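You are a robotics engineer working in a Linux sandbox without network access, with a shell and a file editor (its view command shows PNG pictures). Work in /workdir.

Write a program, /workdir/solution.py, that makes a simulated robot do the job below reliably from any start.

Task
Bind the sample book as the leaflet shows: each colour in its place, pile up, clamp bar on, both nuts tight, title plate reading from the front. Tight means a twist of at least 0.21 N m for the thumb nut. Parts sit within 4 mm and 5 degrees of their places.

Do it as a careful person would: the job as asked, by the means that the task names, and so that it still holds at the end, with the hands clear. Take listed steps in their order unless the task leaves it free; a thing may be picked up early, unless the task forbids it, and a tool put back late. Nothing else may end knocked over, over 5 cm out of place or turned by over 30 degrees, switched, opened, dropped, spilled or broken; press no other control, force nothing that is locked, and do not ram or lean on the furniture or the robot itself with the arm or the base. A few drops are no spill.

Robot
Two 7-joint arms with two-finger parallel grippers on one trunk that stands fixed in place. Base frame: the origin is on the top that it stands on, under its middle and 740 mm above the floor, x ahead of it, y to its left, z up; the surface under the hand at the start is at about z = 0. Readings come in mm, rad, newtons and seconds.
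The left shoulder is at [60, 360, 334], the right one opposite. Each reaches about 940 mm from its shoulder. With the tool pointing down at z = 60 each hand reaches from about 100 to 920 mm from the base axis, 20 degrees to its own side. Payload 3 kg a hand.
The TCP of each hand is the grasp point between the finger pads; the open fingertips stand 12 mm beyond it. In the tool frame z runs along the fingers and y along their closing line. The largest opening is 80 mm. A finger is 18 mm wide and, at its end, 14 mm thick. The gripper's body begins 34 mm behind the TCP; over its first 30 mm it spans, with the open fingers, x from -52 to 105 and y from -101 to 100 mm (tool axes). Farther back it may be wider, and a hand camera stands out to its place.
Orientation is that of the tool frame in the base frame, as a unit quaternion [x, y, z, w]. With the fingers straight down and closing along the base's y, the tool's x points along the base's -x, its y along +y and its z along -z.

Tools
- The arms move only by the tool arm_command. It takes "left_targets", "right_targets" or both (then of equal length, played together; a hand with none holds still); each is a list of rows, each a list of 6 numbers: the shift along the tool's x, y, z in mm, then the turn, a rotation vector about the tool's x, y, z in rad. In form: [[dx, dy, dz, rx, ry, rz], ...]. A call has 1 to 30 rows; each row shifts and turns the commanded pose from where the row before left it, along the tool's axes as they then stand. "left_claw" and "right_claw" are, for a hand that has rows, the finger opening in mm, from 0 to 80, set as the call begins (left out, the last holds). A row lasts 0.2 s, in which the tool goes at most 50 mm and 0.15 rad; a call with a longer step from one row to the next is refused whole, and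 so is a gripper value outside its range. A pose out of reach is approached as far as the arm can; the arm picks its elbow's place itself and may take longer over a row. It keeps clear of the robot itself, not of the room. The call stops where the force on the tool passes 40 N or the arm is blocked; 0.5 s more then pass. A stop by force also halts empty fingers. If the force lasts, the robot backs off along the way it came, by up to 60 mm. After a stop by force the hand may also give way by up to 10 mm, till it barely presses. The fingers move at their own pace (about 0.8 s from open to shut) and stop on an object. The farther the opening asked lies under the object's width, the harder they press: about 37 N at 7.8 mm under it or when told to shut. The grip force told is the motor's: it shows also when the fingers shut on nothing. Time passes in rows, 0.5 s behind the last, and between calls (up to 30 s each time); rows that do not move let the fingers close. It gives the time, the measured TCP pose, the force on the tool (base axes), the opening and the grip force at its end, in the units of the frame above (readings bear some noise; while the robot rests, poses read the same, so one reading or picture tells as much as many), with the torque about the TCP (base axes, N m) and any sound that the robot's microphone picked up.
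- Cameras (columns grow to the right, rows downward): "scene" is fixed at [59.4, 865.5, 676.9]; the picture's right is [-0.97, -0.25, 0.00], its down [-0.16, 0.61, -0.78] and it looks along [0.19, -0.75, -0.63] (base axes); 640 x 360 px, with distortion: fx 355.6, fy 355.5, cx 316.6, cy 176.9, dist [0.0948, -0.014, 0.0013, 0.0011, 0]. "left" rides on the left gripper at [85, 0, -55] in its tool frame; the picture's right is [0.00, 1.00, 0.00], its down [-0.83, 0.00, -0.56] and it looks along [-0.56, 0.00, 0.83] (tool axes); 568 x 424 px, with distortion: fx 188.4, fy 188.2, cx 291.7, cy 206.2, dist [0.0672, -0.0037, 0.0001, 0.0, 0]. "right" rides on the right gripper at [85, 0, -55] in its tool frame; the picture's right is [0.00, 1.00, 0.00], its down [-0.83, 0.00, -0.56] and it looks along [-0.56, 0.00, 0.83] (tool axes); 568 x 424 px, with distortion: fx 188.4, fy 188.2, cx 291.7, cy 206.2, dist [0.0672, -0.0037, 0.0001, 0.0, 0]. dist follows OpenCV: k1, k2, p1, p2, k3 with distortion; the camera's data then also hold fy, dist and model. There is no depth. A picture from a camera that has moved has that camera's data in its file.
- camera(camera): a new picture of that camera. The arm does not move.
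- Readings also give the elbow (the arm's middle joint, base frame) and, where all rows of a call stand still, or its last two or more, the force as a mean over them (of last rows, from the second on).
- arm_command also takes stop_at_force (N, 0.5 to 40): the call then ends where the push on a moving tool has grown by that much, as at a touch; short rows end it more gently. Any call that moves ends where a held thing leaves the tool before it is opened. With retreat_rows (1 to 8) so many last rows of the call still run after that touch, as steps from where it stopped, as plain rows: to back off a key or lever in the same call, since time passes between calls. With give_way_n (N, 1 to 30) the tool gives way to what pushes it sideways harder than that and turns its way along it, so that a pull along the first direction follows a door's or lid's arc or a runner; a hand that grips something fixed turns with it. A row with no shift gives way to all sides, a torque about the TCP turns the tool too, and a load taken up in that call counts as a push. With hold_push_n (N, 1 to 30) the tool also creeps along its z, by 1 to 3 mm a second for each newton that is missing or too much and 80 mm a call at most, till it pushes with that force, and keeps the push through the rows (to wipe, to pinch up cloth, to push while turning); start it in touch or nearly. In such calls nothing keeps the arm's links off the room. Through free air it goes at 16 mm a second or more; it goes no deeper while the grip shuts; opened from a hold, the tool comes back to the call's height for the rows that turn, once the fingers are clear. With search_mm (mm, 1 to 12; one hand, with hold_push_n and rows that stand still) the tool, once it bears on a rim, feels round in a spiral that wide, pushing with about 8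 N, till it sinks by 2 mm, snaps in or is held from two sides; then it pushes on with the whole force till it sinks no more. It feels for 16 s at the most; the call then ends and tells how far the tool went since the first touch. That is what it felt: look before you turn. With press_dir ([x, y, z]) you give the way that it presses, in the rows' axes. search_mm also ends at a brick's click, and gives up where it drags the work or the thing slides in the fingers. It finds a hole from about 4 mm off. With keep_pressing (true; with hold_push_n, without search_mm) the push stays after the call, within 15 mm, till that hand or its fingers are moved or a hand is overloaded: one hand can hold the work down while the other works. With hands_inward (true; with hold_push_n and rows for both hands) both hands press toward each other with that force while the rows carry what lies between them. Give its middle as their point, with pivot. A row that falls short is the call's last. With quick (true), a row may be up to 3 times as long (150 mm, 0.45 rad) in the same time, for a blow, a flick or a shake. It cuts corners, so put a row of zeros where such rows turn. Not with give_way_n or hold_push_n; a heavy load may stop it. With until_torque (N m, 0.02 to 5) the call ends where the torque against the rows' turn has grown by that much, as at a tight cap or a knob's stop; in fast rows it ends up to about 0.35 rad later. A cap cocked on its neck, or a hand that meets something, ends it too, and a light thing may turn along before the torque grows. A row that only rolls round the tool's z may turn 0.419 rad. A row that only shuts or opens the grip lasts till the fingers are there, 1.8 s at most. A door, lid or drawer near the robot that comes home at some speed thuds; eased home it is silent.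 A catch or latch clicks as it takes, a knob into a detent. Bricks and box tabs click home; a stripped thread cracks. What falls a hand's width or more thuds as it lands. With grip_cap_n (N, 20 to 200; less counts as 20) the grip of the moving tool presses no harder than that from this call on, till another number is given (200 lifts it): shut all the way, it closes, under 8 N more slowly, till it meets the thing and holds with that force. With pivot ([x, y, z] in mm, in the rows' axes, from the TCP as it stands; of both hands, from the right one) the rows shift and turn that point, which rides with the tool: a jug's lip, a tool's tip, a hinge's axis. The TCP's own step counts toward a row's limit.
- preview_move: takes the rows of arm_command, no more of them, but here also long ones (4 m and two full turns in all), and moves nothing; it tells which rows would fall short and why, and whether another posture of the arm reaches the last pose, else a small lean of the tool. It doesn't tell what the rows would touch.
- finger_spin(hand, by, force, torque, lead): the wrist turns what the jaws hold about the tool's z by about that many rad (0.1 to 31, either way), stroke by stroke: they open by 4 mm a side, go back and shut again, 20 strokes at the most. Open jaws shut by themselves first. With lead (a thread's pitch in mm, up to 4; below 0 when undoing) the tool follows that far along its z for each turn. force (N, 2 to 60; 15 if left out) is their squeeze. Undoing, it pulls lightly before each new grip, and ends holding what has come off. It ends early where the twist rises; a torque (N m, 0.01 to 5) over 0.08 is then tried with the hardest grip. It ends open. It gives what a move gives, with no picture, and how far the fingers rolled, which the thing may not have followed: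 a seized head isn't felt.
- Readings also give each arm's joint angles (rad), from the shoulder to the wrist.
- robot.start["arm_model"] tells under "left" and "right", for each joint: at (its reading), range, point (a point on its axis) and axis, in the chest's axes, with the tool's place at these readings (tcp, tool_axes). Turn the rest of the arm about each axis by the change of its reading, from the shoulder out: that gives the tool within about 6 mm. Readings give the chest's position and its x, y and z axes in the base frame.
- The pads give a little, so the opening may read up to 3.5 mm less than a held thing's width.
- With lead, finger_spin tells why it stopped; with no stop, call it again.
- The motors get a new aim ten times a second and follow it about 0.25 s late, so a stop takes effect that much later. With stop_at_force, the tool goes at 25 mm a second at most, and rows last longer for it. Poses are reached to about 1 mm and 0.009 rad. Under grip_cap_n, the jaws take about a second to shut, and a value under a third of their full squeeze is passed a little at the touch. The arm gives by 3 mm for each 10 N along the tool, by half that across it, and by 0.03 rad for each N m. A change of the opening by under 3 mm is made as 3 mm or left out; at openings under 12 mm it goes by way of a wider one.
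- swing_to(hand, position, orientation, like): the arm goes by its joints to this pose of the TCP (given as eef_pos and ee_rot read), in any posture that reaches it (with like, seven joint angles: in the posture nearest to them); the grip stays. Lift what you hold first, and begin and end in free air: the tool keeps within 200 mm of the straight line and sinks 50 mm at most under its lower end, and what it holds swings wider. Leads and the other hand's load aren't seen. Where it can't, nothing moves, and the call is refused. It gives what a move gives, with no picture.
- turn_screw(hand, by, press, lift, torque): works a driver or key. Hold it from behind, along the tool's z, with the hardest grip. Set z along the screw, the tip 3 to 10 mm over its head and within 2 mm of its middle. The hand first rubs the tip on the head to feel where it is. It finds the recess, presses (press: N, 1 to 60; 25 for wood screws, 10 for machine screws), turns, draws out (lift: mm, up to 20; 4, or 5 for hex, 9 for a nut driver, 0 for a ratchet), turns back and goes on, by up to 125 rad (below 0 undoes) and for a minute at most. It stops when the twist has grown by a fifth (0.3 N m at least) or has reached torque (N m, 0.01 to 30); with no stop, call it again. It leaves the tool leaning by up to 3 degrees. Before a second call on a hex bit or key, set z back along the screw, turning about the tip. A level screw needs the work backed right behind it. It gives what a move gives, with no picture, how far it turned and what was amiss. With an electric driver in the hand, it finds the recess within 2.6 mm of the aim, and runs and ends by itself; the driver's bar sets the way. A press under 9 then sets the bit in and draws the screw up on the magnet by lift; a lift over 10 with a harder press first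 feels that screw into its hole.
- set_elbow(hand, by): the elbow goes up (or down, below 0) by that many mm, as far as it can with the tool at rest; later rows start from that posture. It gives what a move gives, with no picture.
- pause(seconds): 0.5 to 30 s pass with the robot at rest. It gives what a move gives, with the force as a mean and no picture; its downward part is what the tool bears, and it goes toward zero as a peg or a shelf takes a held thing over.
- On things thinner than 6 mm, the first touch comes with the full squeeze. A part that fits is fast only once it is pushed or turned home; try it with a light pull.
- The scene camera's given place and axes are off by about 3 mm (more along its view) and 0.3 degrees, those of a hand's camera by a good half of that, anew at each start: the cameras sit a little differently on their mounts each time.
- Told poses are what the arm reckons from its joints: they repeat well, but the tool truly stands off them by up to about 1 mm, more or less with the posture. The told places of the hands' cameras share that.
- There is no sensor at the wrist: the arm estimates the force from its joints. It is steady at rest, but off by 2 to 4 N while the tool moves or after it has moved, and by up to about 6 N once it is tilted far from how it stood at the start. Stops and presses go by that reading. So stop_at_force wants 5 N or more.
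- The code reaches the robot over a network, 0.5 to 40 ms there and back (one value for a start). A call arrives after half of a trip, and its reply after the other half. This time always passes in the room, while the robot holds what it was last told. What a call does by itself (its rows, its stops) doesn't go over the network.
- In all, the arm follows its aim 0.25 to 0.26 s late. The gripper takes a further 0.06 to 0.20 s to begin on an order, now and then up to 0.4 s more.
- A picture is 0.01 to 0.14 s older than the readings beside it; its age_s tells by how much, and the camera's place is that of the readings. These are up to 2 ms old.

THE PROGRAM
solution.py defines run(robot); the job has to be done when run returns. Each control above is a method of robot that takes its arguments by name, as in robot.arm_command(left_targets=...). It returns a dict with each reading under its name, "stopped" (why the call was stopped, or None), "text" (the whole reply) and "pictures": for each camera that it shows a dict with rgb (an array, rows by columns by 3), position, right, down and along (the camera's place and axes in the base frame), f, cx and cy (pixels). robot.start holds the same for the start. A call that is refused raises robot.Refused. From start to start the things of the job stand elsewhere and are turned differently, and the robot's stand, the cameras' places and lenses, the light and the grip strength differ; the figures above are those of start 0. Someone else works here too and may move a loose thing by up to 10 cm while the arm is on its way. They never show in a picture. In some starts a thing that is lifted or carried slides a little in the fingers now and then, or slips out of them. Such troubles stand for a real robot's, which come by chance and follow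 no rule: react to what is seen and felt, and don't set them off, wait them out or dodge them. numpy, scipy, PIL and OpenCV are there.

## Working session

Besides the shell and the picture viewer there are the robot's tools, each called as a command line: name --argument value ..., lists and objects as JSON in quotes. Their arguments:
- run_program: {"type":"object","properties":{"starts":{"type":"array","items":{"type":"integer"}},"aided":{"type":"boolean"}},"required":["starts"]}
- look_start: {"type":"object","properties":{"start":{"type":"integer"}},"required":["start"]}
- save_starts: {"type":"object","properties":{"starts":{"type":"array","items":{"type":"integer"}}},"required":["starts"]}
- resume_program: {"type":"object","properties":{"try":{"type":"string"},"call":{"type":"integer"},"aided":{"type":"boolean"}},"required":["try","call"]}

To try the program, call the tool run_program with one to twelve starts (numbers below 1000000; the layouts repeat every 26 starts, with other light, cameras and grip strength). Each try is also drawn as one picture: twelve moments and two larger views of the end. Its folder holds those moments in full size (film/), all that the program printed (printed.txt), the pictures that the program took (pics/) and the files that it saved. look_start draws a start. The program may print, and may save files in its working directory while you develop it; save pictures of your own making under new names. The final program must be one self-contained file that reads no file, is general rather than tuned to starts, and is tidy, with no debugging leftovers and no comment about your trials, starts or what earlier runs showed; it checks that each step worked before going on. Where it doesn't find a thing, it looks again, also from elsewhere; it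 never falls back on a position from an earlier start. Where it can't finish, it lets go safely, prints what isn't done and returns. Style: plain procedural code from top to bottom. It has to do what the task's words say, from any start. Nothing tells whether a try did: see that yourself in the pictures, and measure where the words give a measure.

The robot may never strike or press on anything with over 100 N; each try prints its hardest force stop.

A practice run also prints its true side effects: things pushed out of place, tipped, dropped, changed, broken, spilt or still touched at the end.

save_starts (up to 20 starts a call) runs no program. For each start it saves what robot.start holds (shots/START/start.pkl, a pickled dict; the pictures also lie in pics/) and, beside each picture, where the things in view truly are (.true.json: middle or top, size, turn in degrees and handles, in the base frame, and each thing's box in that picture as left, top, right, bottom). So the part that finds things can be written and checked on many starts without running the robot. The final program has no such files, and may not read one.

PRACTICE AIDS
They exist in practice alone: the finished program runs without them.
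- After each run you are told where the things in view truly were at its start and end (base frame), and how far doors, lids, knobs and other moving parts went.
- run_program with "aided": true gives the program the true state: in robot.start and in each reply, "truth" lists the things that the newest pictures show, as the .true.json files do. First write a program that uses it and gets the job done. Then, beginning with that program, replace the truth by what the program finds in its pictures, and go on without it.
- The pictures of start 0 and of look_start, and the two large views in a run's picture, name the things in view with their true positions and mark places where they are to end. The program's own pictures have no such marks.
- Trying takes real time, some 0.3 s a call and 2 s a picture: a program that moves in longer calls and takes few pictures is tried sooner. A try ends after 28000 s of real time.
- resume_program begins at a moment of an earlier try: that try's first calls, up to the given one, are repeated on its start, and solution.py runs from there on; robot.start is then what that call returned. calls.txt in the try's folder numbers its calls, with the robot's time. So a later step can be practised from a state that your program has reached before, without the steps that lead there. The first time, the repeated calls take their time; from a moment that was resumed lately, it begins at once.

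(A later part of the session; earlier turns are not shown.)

```bash
cd /workdir; wc dev/p1.py dev/p2.py dev/dbg.py runs/015_start0/log.txt; head -c 7000 runs/015_start0/log.txt
```

```text
  446  3056 23168 dev/p1.py
  607  3654 27678 dev/p2.py
   85   584  4405 dev/dbg.py
  180  2149 13611 runs/015_start0/log.txt
 1318  9443 68862 total
>get_bearings #0
 !!arm_command #6 t5 stopped in row 6 (left hand): the force on the tool passed its limit at 40 N (the readings are from after the stop); the commanded pose is now the measured one 
 travel FAILED left [247.8 713.2 340.0 y62.0 t-0.0]
 pic 14 left [260.3 706.2 339.8 y60.2 t35.1]
 pic 17 left [449.0 517.4 339.2 y21.9 t30.1]
 pic 20 left [554.9 428.6 350.4 y7.9 t8.2]
 pic 23 left [449.3 203.6 339.5 y-22.1 t29.9]
 pic 26 left [256.9 -12.1 340.0 y-61.8 t30.0]
 pic 31 right [260.1 -706.8 340.4 y-60.1 t35.0]
 pic 34 right [448.9 -517.0 339.1 y-21.9 t30.3]
 pic 37 right [555.1 -428.9 349.9 y-8.0 t7.9]
 pic 40 right [449.7 -203.6 340.4 y22.2 t29.8]
 pic 43 right [257.6 11.5 339.6 y61.7 t30.3]
 pic 46 right [343.0 -16.3 190.6 y-9.3 t0.3]
 pic 49 right [343.0 -16.3 189.5 y80.8 t-0.1]
 pic 52 right [343.0 -16.5 188.8 y170.5 t0.1]
 pic 58 left [345.0 -15.6 189.6 y7.3 t0.2]
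 pic 61 left [342.0 -16.9 189.0 y-83.4 t0.0]
 pic 64 left [343.4 -15.7 190.4 y-173.2 t0.2]
get_bearings -> True
 loose 14 missing () [340.4 -14.1 -0.0 y0.2 t0.0] [534.7 -16.5 0.0 y0.0 t0.0]
>fit_part brown swatch #64
 >take brown swatch #64
  reach_for brown swatch -> (left,[-34.5 0.0 14.0 y-0.0 t-0.0],67)
  pic 67 left [394.0 148.8 84.7 y0.0 t0.2]
 take -> (left,[-34.5 0.1 14.1 y0.0 t0.1])
 >put_in left brown swatch [-34.5 0.1 14.1 y0.0 t0.1] #73
  pic 76 left [319.8 -15.3 112.8 y0.2 t0.1]
  fit brown swatch ([354.3 -14.6 99.4 y0.1 t0.2],0.00) from [354.3 -15.3 98.7 y0.2 t0.0] truth (355.00,-15.00,103.00) -90.00 0
  fit brown swatch ([349.3 -14.6 99.3 y0.1 t0.0],0.00) from [349.3 -15.3 98.7 y0.2 t0.0] truth (355.00,-15.00,103.00) -90.00 0
  fit brown swatch ([359.3 -14.6 99.4 y0.1 t0.1],0.00) from [359.3 -15.3 98.7 y0.2 t0.0] truth (355.00,-15.00,103.00) -90.00 0
  fit brown swatch ([350.7 -14.6 99.3 y0.1 t0.0],0.00) from [352.7 -15.3 95.2 y0.2 t6.0] truth (355.00,-15.00,103.00) -90.00 0
  fit brown swatch ([354.7 -14.1 100.4 y0.5 t1.0],0.00) from [355.6 -15.3 102.4 y0.2 t6.0] truth (355.00,-15.00,103.00) -90.00 0
  fit brown swatch ([329.1 -15.2 98.0 y-0.7 t2.3],0.12) from [347.7 -15.3 95.2 y0.2 t6.0] truth (355.00,-15.00,103.00) -90.00 0
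  fit brown swatch ([349.3 -14.6 99.4 y0.1 t0.2],0.00) from [350.6 -15.3 102.4 y0.2 t6.0] truth (355.00,-15.00,103.00) -90.00 0
  fit brown swatch ([355.7 -14.6 99.3 y0.1 t0.1],0.00) from [357.7 -15.3 95.2 y0.2 t6.0] truth (355.00,-15.00,103.00) -90.00 0
  fit brown swatch ([359.8 -14.1 100.4 y0.5 t1.0],0.00) from [360.6 -15.3 102.4 y0.2 t6.0] truth (355.00,-15.00,103.00) -90.00 0
  fit brown swatch ([343.3 -14.6 99.3 y0.1 t0.1],0.00) from [343.3 -15.4 98.7 y0.2 t0.0] truth (355.00,-15.00,103.00) -90.00 0
  fit brown swatch ([365.3 -14.6 99.3 y0.1 t0.0],0.00) from [365.3 -15.3 98.7 y0.2 t0.0] truth (355.00,-15.00,103.00) -90.00 0
  fit brown swatch ([352.6 -15.6 86.5 y0.5 t14.6],0.04) from [349.9 -15.3 90.8 y0.2 t14.0] truth (355.00,-15.00,103.00) -90.00 0
  fit brown swatch ([356.5 -16.7 107.9 y-0.6 t10.5],0.00) from [356.7 -15.3 107.5 y0.2 t14.0] truth (355.00,-15.00,103.00) -90.00 0
  fit brown swatch ([334.8 -16.1 95.8 y-1.6 t4.0],0.17) from [341.7 -15.4 95.2 y0.2 t6.0] truth (355.00,-15.00,103.00) -90.00 0
  fit brown swatch ([343.3 -14.6 99.4 y0.1 t0.2],0.00) from [344.6 -15.4 102.4 y0.2 t6.0] truth (355.00,-15.00,103.00) -90.00 0
  fit brown swatch ([361.8 -14.6 99.3 y0.0 t0.0],0.00) from [363.7 -15.3 95.1 y0.2 t6.0] truth (355.00,-15.00,103.00) -90.00 0
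  fit brown swatch ([365.8 -14.1 100.3 y0.4 t0.9],0.00) from [366.6 -15.3 102.4 y0.2 t6.0] truth (355.00,-15.00,103.00) -90.00 0
  fit brown swatch ([336.3 -14.6 99.4 y0.2 t0.1],0.00) from [336.3 -15.4 98.7 y0.2 t0.0] truth (355.00,-15.00,103.00) -90.00 0
  fit brown swatch ([372.3 -14.6 99.4 y0.1 t0.1],0.00) from [372.3 -15.2 98.7 y0.2 t0.0] truth (355.00,-15.00,103.00) -90.00 0
  fit brown swatch ([348.9 -16.1 86.7 y0.3 t15.1],0.12) from [344.9 -15.4 90.8 y0.2 t14.0] truth (355.00,-15.00,103.00) -90.00 0
  fit brown swatch ([351.5 -16.6 106.8 y-0.3 t10.6],0.00) from [351.7 -15.3 107.5 y0.2 t14.0] truth (355.00,-15.00,103.00) -90.00 0
  fit brown swatch ([353.8 -13.8 93.9 y-0.1 t16.2],0.04) from [354.9 -15.3 90.8 y0.2 t14.0] truth (355.00,-15.00,103.00) -90.00 0
  fit brown swatch ([361.7 -16.3 107.7 y-0.1 t10.4],0.00) from [361.7 -15.3 107.5 y0.2 t14.0] truth (355.00,-15.00,103.00) -90.00 0
  fit brown swatch ([324.1 -15.1 98.1 y-0.7 t2.1],0.04) from [334.7 -15.4 95.2 y0.2 t6.0] truth (355.00,-15.00,103.00) -90.00 0
  fit brown swatch ([336.2 -14.6 99.4 y0.2 t0.1],0.00) from [337.6 -15.4 102.4 y0.2 t6.0] truth (355.00,-15.00,103.00) -90.00 0
  fit brown swatch ([369.2 -14.7 99.0 y-0.4 t1.0],0.00) from [370.7 -15.2 95.1 y0.2 t6.0] truth (355.00,-15.00,103.00) -90.00 0
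  fit brown swatch ([372.8 -14.2 100.1 y0.9 t1.8],0.00) from [373.6 -15.2 102.4 y0.2 t6.0] truth (355.00,-15.00,103.00) -90.00 0
  fit brown swatch ([343.8 -16.4 87.4 y0.1 t15.8],0.08) from [338.9 -15.4 90.8 y0.2 t14.0] truth (355.00,-15.00,103.00) -90.00 0
  fit brown swatch ([344.5 -17.1 105.6 y-1.6 t8.7],0.00) from [345.7 -15.3 107.5 y0.2 t14.0] truth (355.00,-15.00,103.00) -90.00 0
  fit brown swatch ([361.9 -13.5 93.8 y0.2 t15.7],0.04) from [360.9 -15.3 90.7 y0.2 t14.0] truth (355.00,-15.00,103.00) -90.00 0
  fit brown swatch ([368.5 -15.0 105.4 y-1.5 t14.8],0.00) from [367.7 -15.3 107.5 y0.2 t14.0] truth (355.00,-15.00,103.00) -90.00 0
  fit brown swatch ([328.3 -16.2 89.5 y-0.9 t15.2],0.08) from [331.9 -15.4 90.8 y0.2 t14.0] truth (355.00,-15.00,103.00) -90.00 0
  fit brown swatch ([338.4 -16.3 107.5 y-0.9 t12.0],0.00) from [338.7 -15.4 107.5 y0.2 t14.0] truth (355.00,-15.00,103.00) -90.00 0
  fit brown swatch ([368.0 -13.7 93.1 y0.6 t15.2],0.21) from [367.9 -15.3 90.7 y0.2 t14.0] truth (355.00,-15.00,103.00) -90.00 0
  fit brown swatch ([374.9 -15.4 105.3 y-1.1 t12.9],0.00) from [374.7 -15.2 107.4 y0.2 t14.0] truth (355.00,-15.00,103.00) -90.00 0
  line_up left brown swatch [-34.5 0.1 14.1 y0.0 t0.1] -> None
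  >lay_down left brown swatch [-34.5 0.1 14.1 y0.0 t0.1] #76
   free_spot brown swatch left [-34.5 0.1 14.1 y0.0 t0.1] -> [316.5 152.3 0.0 y-179.8 t0.0]
  lay_down -> None
 put_in -> False
 >take brown swatch #83
  reach_for brown swatch -> (left,[0.0 0.0 14.0 y-0.0 t-0.0],75)
  pic 86 left [316.6 152.1 84.5 y-179.9 t0.1]
 take -> (left,[0.0 0.2 14.6 y-0.0 t0.1])
 >put_in left brown swatch [0.0 0.2 14.6 y-0.0 t0.1] #93
  pic 96 left [319.6 -14.2 112.0 y-0.1 t-0.0]
  fit brown swatch ([318.3 -13.6 98.0 y-0.1 t0.3],0.92) from [319.6 -14.5 97.4 y-0.1 t0.2] truth (319.00,-14.00,102.00) -90.00 0
  fit sample board ([340.4 -13.9 0.2 y0.2 t0.0],1.00) from [340.4 -14.1 0.0 y0.2 t0.0] truth (340.00,-15.00,39.00) -90.00 0
  line_up left brown swatch [0.0 0.2 14.6 y-0.0 t0.1] -> ([1.3 -0.6 14.0 y-0.0 t-0.3],[362.5 -56.8 10.3 y0.2 t0.0])
  >thread_on left brown swatch [1.3 -0.6 14.0 y-0.0 t-0.3] [362.5 -56.8 10.3 y0.2 t0.0] #97
   sink left [363.8 -57.4 24.3 y0.1 t-0.3] 48.99 2 6 -> 68.82
   sink left [364.9 -57.4 24.3 y0.1 t-0.3] 48.99 
```

```bash
cd /workdir; cat dev/p2.py
```

```text
# ---------------------------------------------------------------- room to move

# The hand without its fingers: body, side box, camera, wrist. Each is x0, x1, y0, y1, z0, z1 in the tool frame.
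HAND_BOXES = [(-30, 30, -101, 101, -115, -34), (-52, -30, -20, 20, -90, -50), (30, 112, -20, 20, -100, -50),
              (-65, 65, -65, 65, -260, -115)]
BACK_OFF = 70           # a grip begins and ends this far back along the fingers


def place_of(job, name):
    return job["board"] @ frame(*PARTS[name]["place"])


def top_points(part, pose):
    """Points on a part's top, as rows of x, y, z and a radius of nought."""
    length, width, height = part["size"]
    if part["kind"] == "nut":
        points = np.vstack([ring(14, 12), ring(7, 6)]) + [0, 0, height]
    else:
        points = lattice(np.linspace(-length / 2, length / 2, length // 9 + 1),
                         np.linspace(-width / 2, width / 2, width // 9 + 1), (height,))
    return np.column_stack([moved(pose, points), np.zeros(len(points))])


def obstacles(job, without=None):
    """Everything that a hand must keep off, as balls: rows of x, y, z and radius."""
    def balls(points, radius):
        return np.column_stack([points, np.full(len(points), radius)])

    heights = np.arange(0, 420, 15)
    found = [balls(lattice((60,), (-360, 360), heights), 101), balls(lattice((0,), (0,), heights), 33)]
    if job["board"] is not None:
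        posts = [(POST_X, y, z) for y, tip in POSTS for z in np.arange(tip - 3, 10, -6)]
        found += [top_points(BOARD, job["board"]), balls(moved(job["board"], posts), 3)]
    if job["leaflet"] is not None:
        face = np.array([LEAFLET_UP * up + [0, y, 0] for up in np.arange(0, 298, 16.5) for y in range(-210, 211, 15)])
        stand = [(x, y, z) for x, y, z in lattice(range(0, 194, 16), (-210, 210), range(0, 266, 16)) if x > z * 0.51]
        found.append(balls(moved(job["leaflet"], np.vstack([face, stand])), 4))
    found += [top_points(PARTS[name], pose) for name, pose in {**job["loose"], **job["placed"]}.items() if name != without]
    return np.vstack(found)


def distance_to_boxes(pose, boxes, balls):
    boxes, local = np.array(boxes, float), (balls[:, :3] - pose[:3, 3]) @ pose[:3, :3]
    out = np.maximum(boxes[:, None, ::2] - local, local - boxes[:, None, 1::2])
    return (np.linalg.norm(np.maximum(out, 0), axis=2) + np.minimum(out.max(2), 0) - balls[:, 3]).min(initial=99)


def wrist_of(hand, tool):
    """Where the wrist is with the elbow up."""
    along = tool[:3, 2]
    flange = tool[:3, 3] - 207 * along
    outward = flange - SHOULDER[hand]
    outward -= (outward @ along) * along
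    return flange - 88 * outward / np.linalg.norm(outward)


def to_polar(hand, tool):
    """A tool pose about its own shoulder: radius, bearing, height, turn of the wrist, lean."""
    x, y = tool[:2, 3] - SHOULDER[hand][:2]
    bearing = np.degrees(np.arctan2(y, x))
    turn = wrap(yaw_of(tool) - bearing, -180 - 45 * SIDE[hand])
    return np.array([np.hypot(x, y), bearing, tool[2, 3], turn, np.degrees(np.arctan2(tool[2, 0], -tool[2, 2]))])


def from_polar(hand, polar):
    radius, bearing, height, turn, lean = polar
    x, y, _ = SHOULDER[hand] + moved(frame(yaw=bearing), [radius, 0, 0])
    return tool_pose((x, y, height), bearing + turn, lean)


def in_reach(hand, tool, slack=0):
    stretch = np.linalg.norm(wrist_of(hand, tool) - SHOULDER[hand])
    turn = to_polar(hand, tool)[3] * SIDE[hand]
    return 213 - slack < stretch < 700 + slack and -195 - slack < turn < 105 + slack


def clearance(job, hand, tool, gap, balls, load=None):
    """The least room between the hand, its forearm or its load and the things around.
    load is a part and its pose in the tool frame."""
    boxes = HAND_BOXES + finger_boxes(gap)
    near = balls[np.linalg.norm(balls[:, :3] - moved(tool, [0, 0, -100]), axis=1) < 200 + balls[:, 3]]
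    corners = moved(tool, np.vstack([box_corners(box) for box in HAND_BOXES]))
    room = min(distance_to_boxes(tool, boxes, near), corners[:, 2].min())
    if load is not None:
        slim = np.column_stack([near[:, :3], near[:, 3].clip(0, 70)])
        room = min(room, distance_to_boxes(tool @ load[1], [part_box(load[0])], slim))
        corners = np.vstack([corners, moved(tool @ load[1], box_corners(part_box(load[0])))])
    if job["table"] is not None:
        low = corners[corners[:, 2] < 280]
        room = min(room, job["table"][0] + 405 - corners[:, 0].max(), 690 - np.abs(low[:, 1] - job["table"][1]).max(initial=0))
    wrist = wrist_of(hand, tool)
    half = np.linalg.norm(wrist - SHOULDER[hand]) / 2
    elbow = (wrist + SHOULDER[hand]) / 2 + [0, 0, np.sqrt(max(355 ** 2 - half ** 2, 0))]
    tall = balls[(balls[:, 2] > 100) & (balls[:, 3] < 10), :3]
    for share in (0, 0.2, 0.4):
        room = min(room, np.linalg.norm(tall - wrist - share * (elbow - wrist), axis=1).min(initial=999) - 75)
    return room


# ---------------------------------------------------------------- moving

def tool_now(job, hand):
    pose = frame(*job["reading"][hand + "_eef_pos"])
    pose[:3, :3] = Rotation.from_quat(job["reading"][hand + "_ee_rot"]).as_matrix()
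    return pose


def gap_now(job, hand):
    return job["reading"][hand + "_finger_gap"]


def rows_through(poses, pace, turn=0.14):
    rows = []
    for start, end in zip(poses, poses[1:]):
        shift = start[:3, :3].T @ (end[:3, 3] - start[:3, 3])
        spin = Rotation.from_matrix(start[:3, :3].T @ end[:3, :3]).as_rotvec()
        count = int(np.ceil(max(1, np.linalg.norm(shift) / pace, np.linalg.norm(spin) / turn)))
        for k in range(count):
            step = Rotation.from_rotvec(-spin * k / count).apply(shift / count)
            rows.append([float(value) for value in (*step, *spin / count)])
    return rows


def command(job, hand, rows, **options):
    """Play rows; False if the arm was stopped on the way."""
    for first in range(0, len(rows), 30):
        job["reading"] = job["robot"].arm_command(**{hand + "_targets": rows[first:first + 30]}, **options)
        if job["reading"]["stopped"]:
            return False
    return True


def move(job, hand, poses, pace=45.0, **options):
    """Go through the poses in straight lines, pace mm in each row."""
    return command(job, hand, rows_through([tool_now(job, hand), *poses], pace), **options)


def shift(job, hand, by, pace=20.0, **options):
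    return move(job, hand, [frame(*by) @ tool_now(job, hand)], pace, **options)


def settle(job, hand, goal):
    """Go to a nearby pose and take out what the arm falls short by."""
    for _ in range(4):
        if not move(job, hand, [goal], 15):
            return False
        left = inverse(goal) @ tool_now(job, hand)
        if np.linalg.norm(moved(left, ring(40, 4))[:, :2] - ring(40, 4)[:, :2], axis=1).max() < 0.55:
            break
    return True


def set_fingers(job, hand, gap):
    command(job, hand, [[0.0] * 6], **{hand + "_claw": float(np.clip(gap, 0, 80))})


def arm_can(job, hand, poses):
    """Whether the arm itself can go through these poses from where it is."""
    rows = rows_through([tool_now(job, hand), *poses], 4000, 7)
    try:
        return "every row is in reach" in job["robot"].preview_move(**{hand + "_targets": rows})["text"]
    except job["robot"].Refused:
        return False


def sweep(hand, corners):
    """Poses a row apart along a chain of polar poses."""
    poses = []
    for start, end in zip(corners, corners[1:]):
        step = end - start
        length = np.linalg.norm([step[0], step[2], np.radians(step[1]) * max(start[0], end[0])])
        count = int(np.ceil(max(length / 40, np.hypot(step[1] + step[3], step[4]) / 7.5)))
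        poses += [from_polar(hand, start + step * k / count) for k in range(1, count + 1)]
    return poses


def travel(job, hand, goal, load=None, then=(), without=None):
    """Take the hand to a pose in free air by the lowest clear way, if it can go on from there through then.
    False if there is no such way or the arm was stopped."""
    now, balls, gap = tool_now(job, hand), obstacles(job, without), gap_now(job, hand)
    ends = [to_polar(hand, now), to_polar(hand, goal)]
    room = min(12, clearance(job, hand, now, gap, balls, load) - 1, clearance(job, hand, goal, gap, balls, load) - 1)
    for floor, inner, outer in ((0, 0, 999), (125, 0, 999), (125, 380, 999), (125, 380, 420), (200, 380, 420),
                                (330, 330, 999), (330, 380, 420)):
        vias = [np.array([np.clip(end[0], inner, outer), end[1], max(end[2], floor), *end[3:]]) for end in ends]
        poses = sweep(hand, [ends[0], *vias, ends[1]]) + [goal]
        if (all(in_reach(hand, pose, 8) for pose in poses[2:])
                and all(clearance(job, hand, pose, gap, balls, load) >= room for pose in poses)
                and arm_can(job, hand, poses[::-(len(poses) // 24 + 1)][::-1] + list(then))):
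            return move(job, hand, poses)
    return False


def park(job, hand):
    """Put an empty hand out of the way, high up at its own side."""
    goal = from_polar(hand, (400, 62 * SIDE[hand], 340, 0, 0))
    if np.linalg.norm(tool_now(job, hand)[:3, 3] - goal[:3, 3]) < 15 or travel(job, hand, goal):
        return True
    return move(job, hand, [tool_now(job, hand) @ frame(z=-60)], 20) and travel(job, hand, goal)


def other(hand):
    return "left" if hand == "right" else "right"


# ---------------------------------------------------------------- looking

SURVEY = ((400, 60, 340, 0, 35), (420, 22, 340, 0, 30), (500, 8, 350, 0, 8), (420, -22, 340, 0, 30), (420, -62, 340, 0, 30))
SECOND_SURVEY = ((380, 35, 330, -70, 25), (560, 25, 330, -90, 25), (520, -5, 330, -150, 30), (380, -5, 330, -70, 25),
                 (400, -45, 330, -120, 25), (480, -50, 330, 20, 10))
SURE = {"swatch": 1.05, "bar": 1.35, "nut": 1.1, "plate": 1.15, "board": 1.2}     # least trust for a finding to count


def look(job, hand):
    picture = job["robot"].camera(camera=hand)["pictures"][hand]
    return make_view(picture, tool_now(job, hand), gap_now(job, hand), job["mount"][hand])


def tour(job, stops):
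    """Pictures from a row of high poses, by one hand after the other: a list of (hand, view)."""
    views = []
    for hand, side in SIDE.items():
        park(job, other(hand))
        for stop in stops:
            if travel(job, hand, from_polar(hand, np.array(stop) * [1, side, 1, side, 1])):
                views.append((hand, look(job, hand)))
    return views


def spot(job, hand, view, names, centre=None):
    """What one view shows of the named loose parts: a list of (trust, name, pose)."""
    view = hide(view, leaflet_corners(job["leaflet"]))
    for name, pose in job["placed"].items():
        view = hide(view, moved(pose, box_corners(part_box(PARTS[name]))), 1)
    ground = ground_map(view, view["pose"][:2, 3] if centre is None else centre, job["tint"][hand])
    found = []
    for name in names:
        part = PARTS[name]
        for score, pose in search(ground, part, 4 if part["kind"] == "nut" else 1):
            if score > 0.5 and (np.abs(pose[:2, 3] - job["table"]) < (400, 600)).all():
                pose, agreed = fit(view, part, pose, (5, 5, 2, 0.5, 0.5, 5))
                if score * (1 + agreed) > SURE[part["kind"]]:
                    found.append((score * (1 + agreed), name, pose))
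    return found


def record(job, findings):
    """Enter the most trusted finding of each part; the two nuts are alike, so each keeps to its nearest."""
    done = set()
    for _, name, pose in sorted(findings, key=lambda finding: -finding[0]):
        if PARTS[name]["kind"] == "nut":
            nuts = [nut for nut in PARTS if PARTS[nut]["kind"] == "nut" and nut not in job["placed"]]
            name = min(nuts, key=lambda nut: np.linalg.norm((job["loose"][nut] - pose)[:2, 3]) if nut in job["loose"] else 25)
        if name not in done:
            done.add(name)
            job["loose"][name] = pose
    return done


def wanted(job):
    return [name for name in PARTS if name not in job["placed"]]


def survey(job, views):
    job["loose"] = {}
    record(job, [finding for hand, view in views for finding in spot(job, hand, view, wanted(job))])


def find_board(job, hand, view):
    """The board's pose in one view with the trust in it."""
    score, pose = search(ground_map(view, view["pose"][:2, 3], job["tint"][hand]), BOARD)[0]
    pose, agreed = fit(view, BOARD, pose, (8, 8, 2, 0.3, 0.3, 5))
    return score * (1 + agreed), pose


def get_bearings(job):
    """Raise the hands, find the board and the leaflet, calibrate both cameras and find the parts."""
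    for hand in SIDE:
        shift(job, hand, (0, 0, max(380 - tool_now(job, hand)[2, 3], 0)), 40)
        set_fingers(job, hand, 80)
    for hand in ("left", "right", "left"):
        park(job, hand)
    views = []
    for stops in (SURVEY, SECOND_SURVEY):
        views += tour(job, stops)
        job["tint"] = {hand: table_tint([view for seer, view in views if seer == hand]) for hand in SIDE}
        trust, board = max((find_board(job, hand, view) for hand, view in views), key=lambda finding: finding[0])
        job["leaflet"] = find_leaflet([view for _, view in views], board)
        if trust > SURE["board"] and job["leaflet"] is not None:
            break
    else:
        return False
    job["board"], job["table"] = board, board[:2, 3].copy()
    for hand in ("right", "left"):
        park(job, other(hand))
        above, turned = to_polar(hand, tool_pose((*job["table"], 190), 0)), []
        for turn in (60, -30, -120):
            if travel(job, hand, from_polar(hand, (*above[:3], turn * SIDE[hand], 0))):
                turned.append(look(job, hand))
        if len(turned) < 2:
            return False
        job["mount"][hand], job["board"] = calibrate(turned, job["board"])
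    survey(job, [(hand, dict(view, pose=view["told"] @ job["mount"][hand])) for hand, view in views])
    return True


def look_for(job, name):
    """Look for a part that is not where it was: from above its last place, then all over the table."""
    last = job["loose"].pop(name, None)
    if last is not None:
        hand = "left" if last[1, 3] > 0 else "right"
        park(job, other(hand))
        radius, bearing = to_polar(hand, last)[:2]
        for turn, height in ((0, 230), (-90 * SIDE[hand], 310)):
            if travel(job, hand, from_polar(hand, (np.clip(radius, 360, 520), bearing, height, turn, 15))):
                record(job, spot(job, hand, look(job, hand), wanted(job), last[:2, 3]))
                if name in job["loose"]:
                    return True
    views = []
    for stops in (SURVEY, SECOND_SURVEY):
        views += tour(job, stops)
        survey(job, views)
        if name in job["loose"]:
            return True
    return False


# ---------------------------------------------------------------- choosing a grip

def grip_pose(part, along, turn, lean):
    """The tool's pose in a part's frame, with the fingertips just above its underside."""
    tips = {"plate": 5.0, "nut": 3.0}.get(part["kind"], 2.0)
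    return tool_pose((along, 0, tips + 12 * np.cos(np.radians(lean)) + 9 * abs(np.sin(np.radians(lean)))), turn, lean)


def seat_for(job, name, hand, grip):
    """The pose in which this hand, with this grip, can set the part in its place; None if it cannot."""
    part, balls = PARTS[name], obstacles(job, name)
    if part["kind"] == "nut":
        upright = tilt_of(grip) > 176
        return place_of(job, name) @ frame(yaw=-yaw_of(grip)) if upright else None
    for turn in (0, 180) if part["kind"] == "bar" else (0,):
        seat = place_of(job, name) @ frame(yaw=turn)
        poses = [seat @ grip, frame(z=95 - seat[2, 3]) @ seat @ grip, viewing_pose(job, seat @ grip, seat)]
        if all(in_reach(hand, pose, -5) and clearance(job, hand, pose, part["size"][1] + 8, balls) > 1.5 for pose in poses):
            return seat
    return None


def viewing_pose(job, tool, seat):
    """The tool, turned as it will be at the seat, over the board where its camera sees all four edges."""
    pose = frame(z=98 - seat[2, 3]) @ tool
    camera = moved(pose, [85, 0, -55])
    ahead = pose[:3, :3] @ [-0.56, 0, 0.83]
    aim = camera + ahead * (camera[2] - BOARD_TOP) / -ahead[2]
    return frame(*(job["board"][:2, 3] - aim[:2])) @ pose


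def grips(job, name, pose):
    """Ways to take a part that lies at pose, the best first: (hand, grip, finger gap)."""
    part, balls = PARTS[name], obstacles(job, name)
    length, width, _ = part["size"]
    nut = part["kind"] == "nut"
    options = []
    for hand, turn, lean, share in itertools.product(SIDE, range(0, 360, 15) if nut else (0, 180), (0, 8, 15, -8, -15, 23, 30, 40),
                                                     (0,) if nut else np.linspace(-1, 1, 9)):
        grip = grip_pose(part, share * (length / 2 - 11), turn, lean)
        if in_reach(hand, pose @ grip) and in_reach(hand, pose @ grip @ frame(z=-BACK_OFF)):
            radius, _, _, wrist, _ = to_polar(hand, pose @ grip)
            cost = abs(lean) / 8 + 3 * abs(share) + max(radius - 450, 0) / 250 + abs(wrist) / 250
            options.append((cost, hand, grip))
    for spare, room in ((20, 5), (12, 3), (7, 1.2)):
        for cost, hand, grip in sorted(options, key=lambda option: option[0]):
            if (cost < 2 or spare < 20) and all(
                    clearance(job, hand, pose @ grip @ frame(z=-back), width + spare, balls) > room for back in (0, 25, BACK_OFF)):
                yield hand, grip, width + spare


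def free_spot(job, name, hand, grip):
    """A pose on the bare table where this hand can lay the part down and then take it well; None if there is none."""
    part, balls = PARTS[name], obstacles(job, name)
    here = tool_now(job, hand) @ inverse(grip)
    spots = [moved(frame(*SHOULDER[hand][:2], 0, bearing), [radius, 0, 0])
             for radius in range(330, 600, 35) for bearing in range(-75, 76, 6)]
    level = grip_pose(part, 0, yaw_of(grip), 0)
    for x, y, _ in sorted(spots, key=lambda point: np.linalg.norm(point[:2] - here[:2, 3])):
        for turn in (0, 45, -45, 90, -90, 180) if abs(y - job["table"][1]) < 500 else ():
            pose = frame(x, y, 0, yaw_of(here) + turn)
            if distance_to_boxes(pose, [(*part_box(part)[:5], 90)], balls) > 28 and all(
                    in_reach(hand, tool, -10) and clearance(job, hand, tool, 80, balls) > 6
                    for each in (grip, level) for tool in (pose @ each, pose @ each @ frame(z=-BACK_OFF))):
                return pose
    return None


# ---------------------------------------------------------------- taking and laying down

def holds(job, hand, name):
    return abs(gap_now(job, hand) - PARTS[name]["size"][1] + 0.5) < 3.5


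def reach_for(job, name):
    """Bring a hand to where a grip of the part begins; grips that can go straight to the seat come first."""
    pose = job["loose"][name]
    for direct in (True, False):
        tried = 0
        for hand, grip, gap in grips(job, name, pose):
            if not direct or seat_for(job, name, hand, grip) is not None:
                park(job, other(hand))
                if travel(job, hand, pose @ grip @ frame(z=-BACK_OFF), then=[pose @ grip]):
                    return hand, grip, gap
                tried += 1
                if tried == 25:
                    break
    return None


def take(job, name):
    """Pick a loose part up. Returns the hand and its grip, or None if that failed."""
    part = PARTS[name]
    for _ in range(5):
        if name not in job["loose"] and not look_for(job, name):
            return None
        planned = job["loose"][name]
        plan = reach_for(job, name)
        if plan is None:
            return None
        hand, grip, gap = plan
        view = look(job, hand)
        if name not in record(job, spot(job, hand, view, wanted(job), planned[:2, 3])):
            look_for(job, name)
            continue
        pose = job["loose"][name]
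        if part["kind"] == "nut":
            pose = frame(*pose[:3, 3], yaw_of(planned))
        elif part["kind"] == "bar" and abs(wrap(yaw_of(pose) - yaw_of(planned))) > 90:
            pose = pose @ frame(yaw=180)
        elif part["kind"] == "plate" and title_reads(view, pose) < 0:
            pose = pose @ frame(yaw=180)
        job["loose"][name] = pose = frame(*pose[:2, 3], 0, yaw_of(pose))
        if (np.linalg.norm((pose - planned)[:2, 3]) > 8 or abs(wrap(yaw_of(pose) - yaw_of(planned))) > 6
                or clearance(job, hand, pose @ grip, gap, obstacles(job, name)) < 1):
            continue
        set_fingers(job, hand, gap)
        if (move(job, hand, [pose @ grip @ frame(z=-BACK_OFF), pose @ grip @ frame(z=-28)], 20)
                and settle(job, hand, pose @ grip @ frame(z=-22))
                and move(job, hand, [pose @ grip], 4, stop_at_force=7)):
            set_fingers(job, hand, 0)
            if holds(job, hand, name):
                grip = inverse(pose) @ tool_now(job, hand)
                move(job, hand, [frame(z=4) @ pose @ grip, pose @ grip @ frame(z=-BACK_OFF)], 15)
                if holds(job, hand, name):
                    return hand, grip
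        let_go(job, hand, gap)
    return None


def let_go(job, hand, gap):
    """Open the fingers to the gap, draw back along them, and open wide."""
    set_fingers(job, hand, gap)
    move(job, hand, [tool_now(job, hand) @ frame(z=-BACK_OFF)], 15)
    set_fingers(job, hand, 80)


def lay_down(job, hand, name, grip):
    """Lay a held part on the bare table, or back where it came from."""
    for pose in (free_spot(job, name, hand, grip), job["loose"].get(name)):
        if pose is not None and travel(job, hand, pose @ grip @ frame(z=-BACK_OFF), (PARTS[name], inverse(grip)), [pose @ grip], name):
            job["loose"][name] = pose
            move(job, hand, [frame(z=20) @ pose @ grip], 15)
            move(job, hand, [frame(z=-2) @ pose @ grip], 3, stop_at_force=6)
            break
    let_go(job, hand, PARTS[name]["size"][1] + 14)


# ---------------------------------------------------------------- setting parts in their places

def fit_board(job, hand, view):
    """Bring the board's pose up to date from a view over it."""
    for name, pose in job["placed"].items():
        view = hide(view, moved(pose, box_corners(part_box(PARTS[name]))), 2)
    level = frame(*job["board"][:2, 3], 0, yaw_of(job["board"]))
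    board, agreed = fit(view, BOARD, level, (5, 5, 1.5, 0.12, 0.12, 3))
    if agreed < 0.6:
        board, agreed = fit(view, BOARD, find_board(job, hand, view)[1], (5, 5, 1.5, 0.12, 0.12, 3))
    if agreed < 0.5:
        return False
    job["board"] = board
    job["placed"] = {name: place_of(job, name) for name in job["placed"]}
    return True


def fit_held(view, name, grip):
    """The pose of a held part, which may have slid or tipped in the fingers; None if it cannot be made out."""
    part, best = PARTS[name], (None, 0.55)
    for slide, tip in sorted(itertools.product((0, 5, -5, 11, -11, 18, -18), (0, 6, -6, 14, -14)), key=lambda pair: np.abs(pair).sum()):
        guess = view["tool"] @ nudge([slide, 0, 0, 0, tip, 0]) @ inverse(grip)
        best = max(best, fit(view, part, guess, (6, 1.5, 2.5, 0.5, 3, 1.5), (7, 3, 1.5, 1.5), True), key=lambda entry: entry[1])
        if best[1] > 0.8:
            break
    return best[0]


def line_up(job, hand, name, grip):
    """Carry a part over the board and measure both in one picture. Returns the true grip and the seat, or None."""
    part = PARTS[name]
    seat = seat_for(job, name, hand, grip)
    if seat is None or not travel(job, hand, viewing_pose(job, seat @ grip, seat), (part, inverse(grip)), without=name):
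        return None
    view = look(job, hand)
    pose = fit_held(view, name, grip) if holds(job, hand, name) else None
    if pose is None or not fit_board(job, hand, hide(view, moved(pose, box_corners(part_box(part))), 4)):
        return None
    if part["kind"] == "nut":
        pose = view["tool"] @ frame(*moved(inverse(view["tool"]), pose[:3, 3])) @ nudge([0, 0, 0, 0, 180, 0])
    grip = inverse(pose) @ view["tool"]
    seat = seat_for(job, name, hand, grip)
    return None if seat is None else (grip, seat)


def sink(job, hand, goal, depth, pace, force):
    """Go down to so many mm above a pose, or till something is in the way. Returns the height left."""
    move(job, hand, [frame(z=depth) @ goal], pace, stop_at_force=force)
    return (tool_now(job, hand) - goal)[2, 3]


def thread_on(job, hand, name, grip, seat):
    """Lower a swatch or the bar over its posts. False if its holes did not find them."""
    tips = [job["board"][2, 3] + tip - seat[2, 3] for tip in sorted({tip for _, tip in POSTS})]
    goal = seat @ grip
    for x, y in ((0, 0), (1.1, 0), (-1.1, 0), (0, 1.1), (0, -1.1)):
        aim = frame(x, y) @ goal
        if not settle(job, hand, frame(z=tips[1] + 5) @ aim) or not holds(job, hand, name):
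            return False
        if sink(job, hand, aim, tips[0] - 7, 2, 6) < tips[0] - 4:
            for force in (7, 12, 16):
                if sink(job, hand, aim, -2, 4, force) < 2.2:
                    return True
        move(job, hand, [frame(z=tips[1] + 5 - (tool_now(job, hand) - aim)[2, 3]) @ tool_now(job, hand)], 5)
    return False


def sits(job, hand, name, seat):
    """Look at a part that was just let go: whether it lies in its place."""
    tool = tool_now(job, hand)
    travel(job, hand, viewing_pose(job, seat @ frame(z=15) @ frame(*-tool[:3, 3]) @ tool, seat))
    view = look(job, hand)
    fit_board(job, hand, view)
    turn = frame(yaw=yaw_of(inverse(place_of(job, name)) @ seat) // 1)
    pose, agreed = fit(view, PARTS[name], place_of(job, name) @ turn, (3, 3, 3, 2, 2, 2), held=True)
    off = inverse(place_of(job, name) @ turn) @ pose
    return agreed > 0.5 and np.linalg.norm(off[:3, 3]) < 3.5 and tilt_of(off) < 4 and abs(yaw_of(off)) < 4


def put_in(job, hand, name, grip):
    """Set a held part in its place and let go. False, with the part laid down or lost, if that failed."""
    part = PARTS[name]
    for _ in range(3):
        lined = line_up(job, hand, name, grip)
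        if lined is None:
            break
        grip, seat = lined
        move(job, hand, [frame(z=92 - seat[2, 3]) @ seat @ grip], 25)
        if {"nut": screw_on, "plate": set_in_pocket}.get(part["kind"], thread_on)(job, hand, name, grip, seat):
            let_go(job, hand, part["size"][1] + 9)
            job["placed"][name] = place_of(job, name)
            job["loose"].pop(name, None)
            return sits(job, hand, name, seat) or True
        if not holds(job, hand, name):
            break
    if holds(job, hand, name):
        lay_down(job, hand, name, grip)
    else:
        let_go(job, hand, 80)
    return False


def screw_on(job, hand, name, grip, seat):
    raise SystemExit


def set_in_pocket(job, hand, name, grip, seat):
    raise SystemExit


def fit_part(job, name):
    for _ in range(5):
        taken = take(job, name)
        if taken is not None and put_in(job, taken[0], name, taken[1]):
            return True
    return False


def run(robot):
    job = dict(robot=robot, reading=robot.start, mount={hand: np.eye(4) for hand in SIDE}, tint={},
               board=None, leaflet=None, table=None, loose={}, placed={})
    if not get_bearings(job):
        print("Not done: the board or the leaflet was not found, so nothing is bound.")
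        return
    for name in PARTS:
        if not fit_part(job, name):
            break
    for hand in SIDE:
        park(job, hand)
    print("Not done: " + ", ".join(wanted(job)) + "." if wanted(job) else "The sample book is bound.")
```

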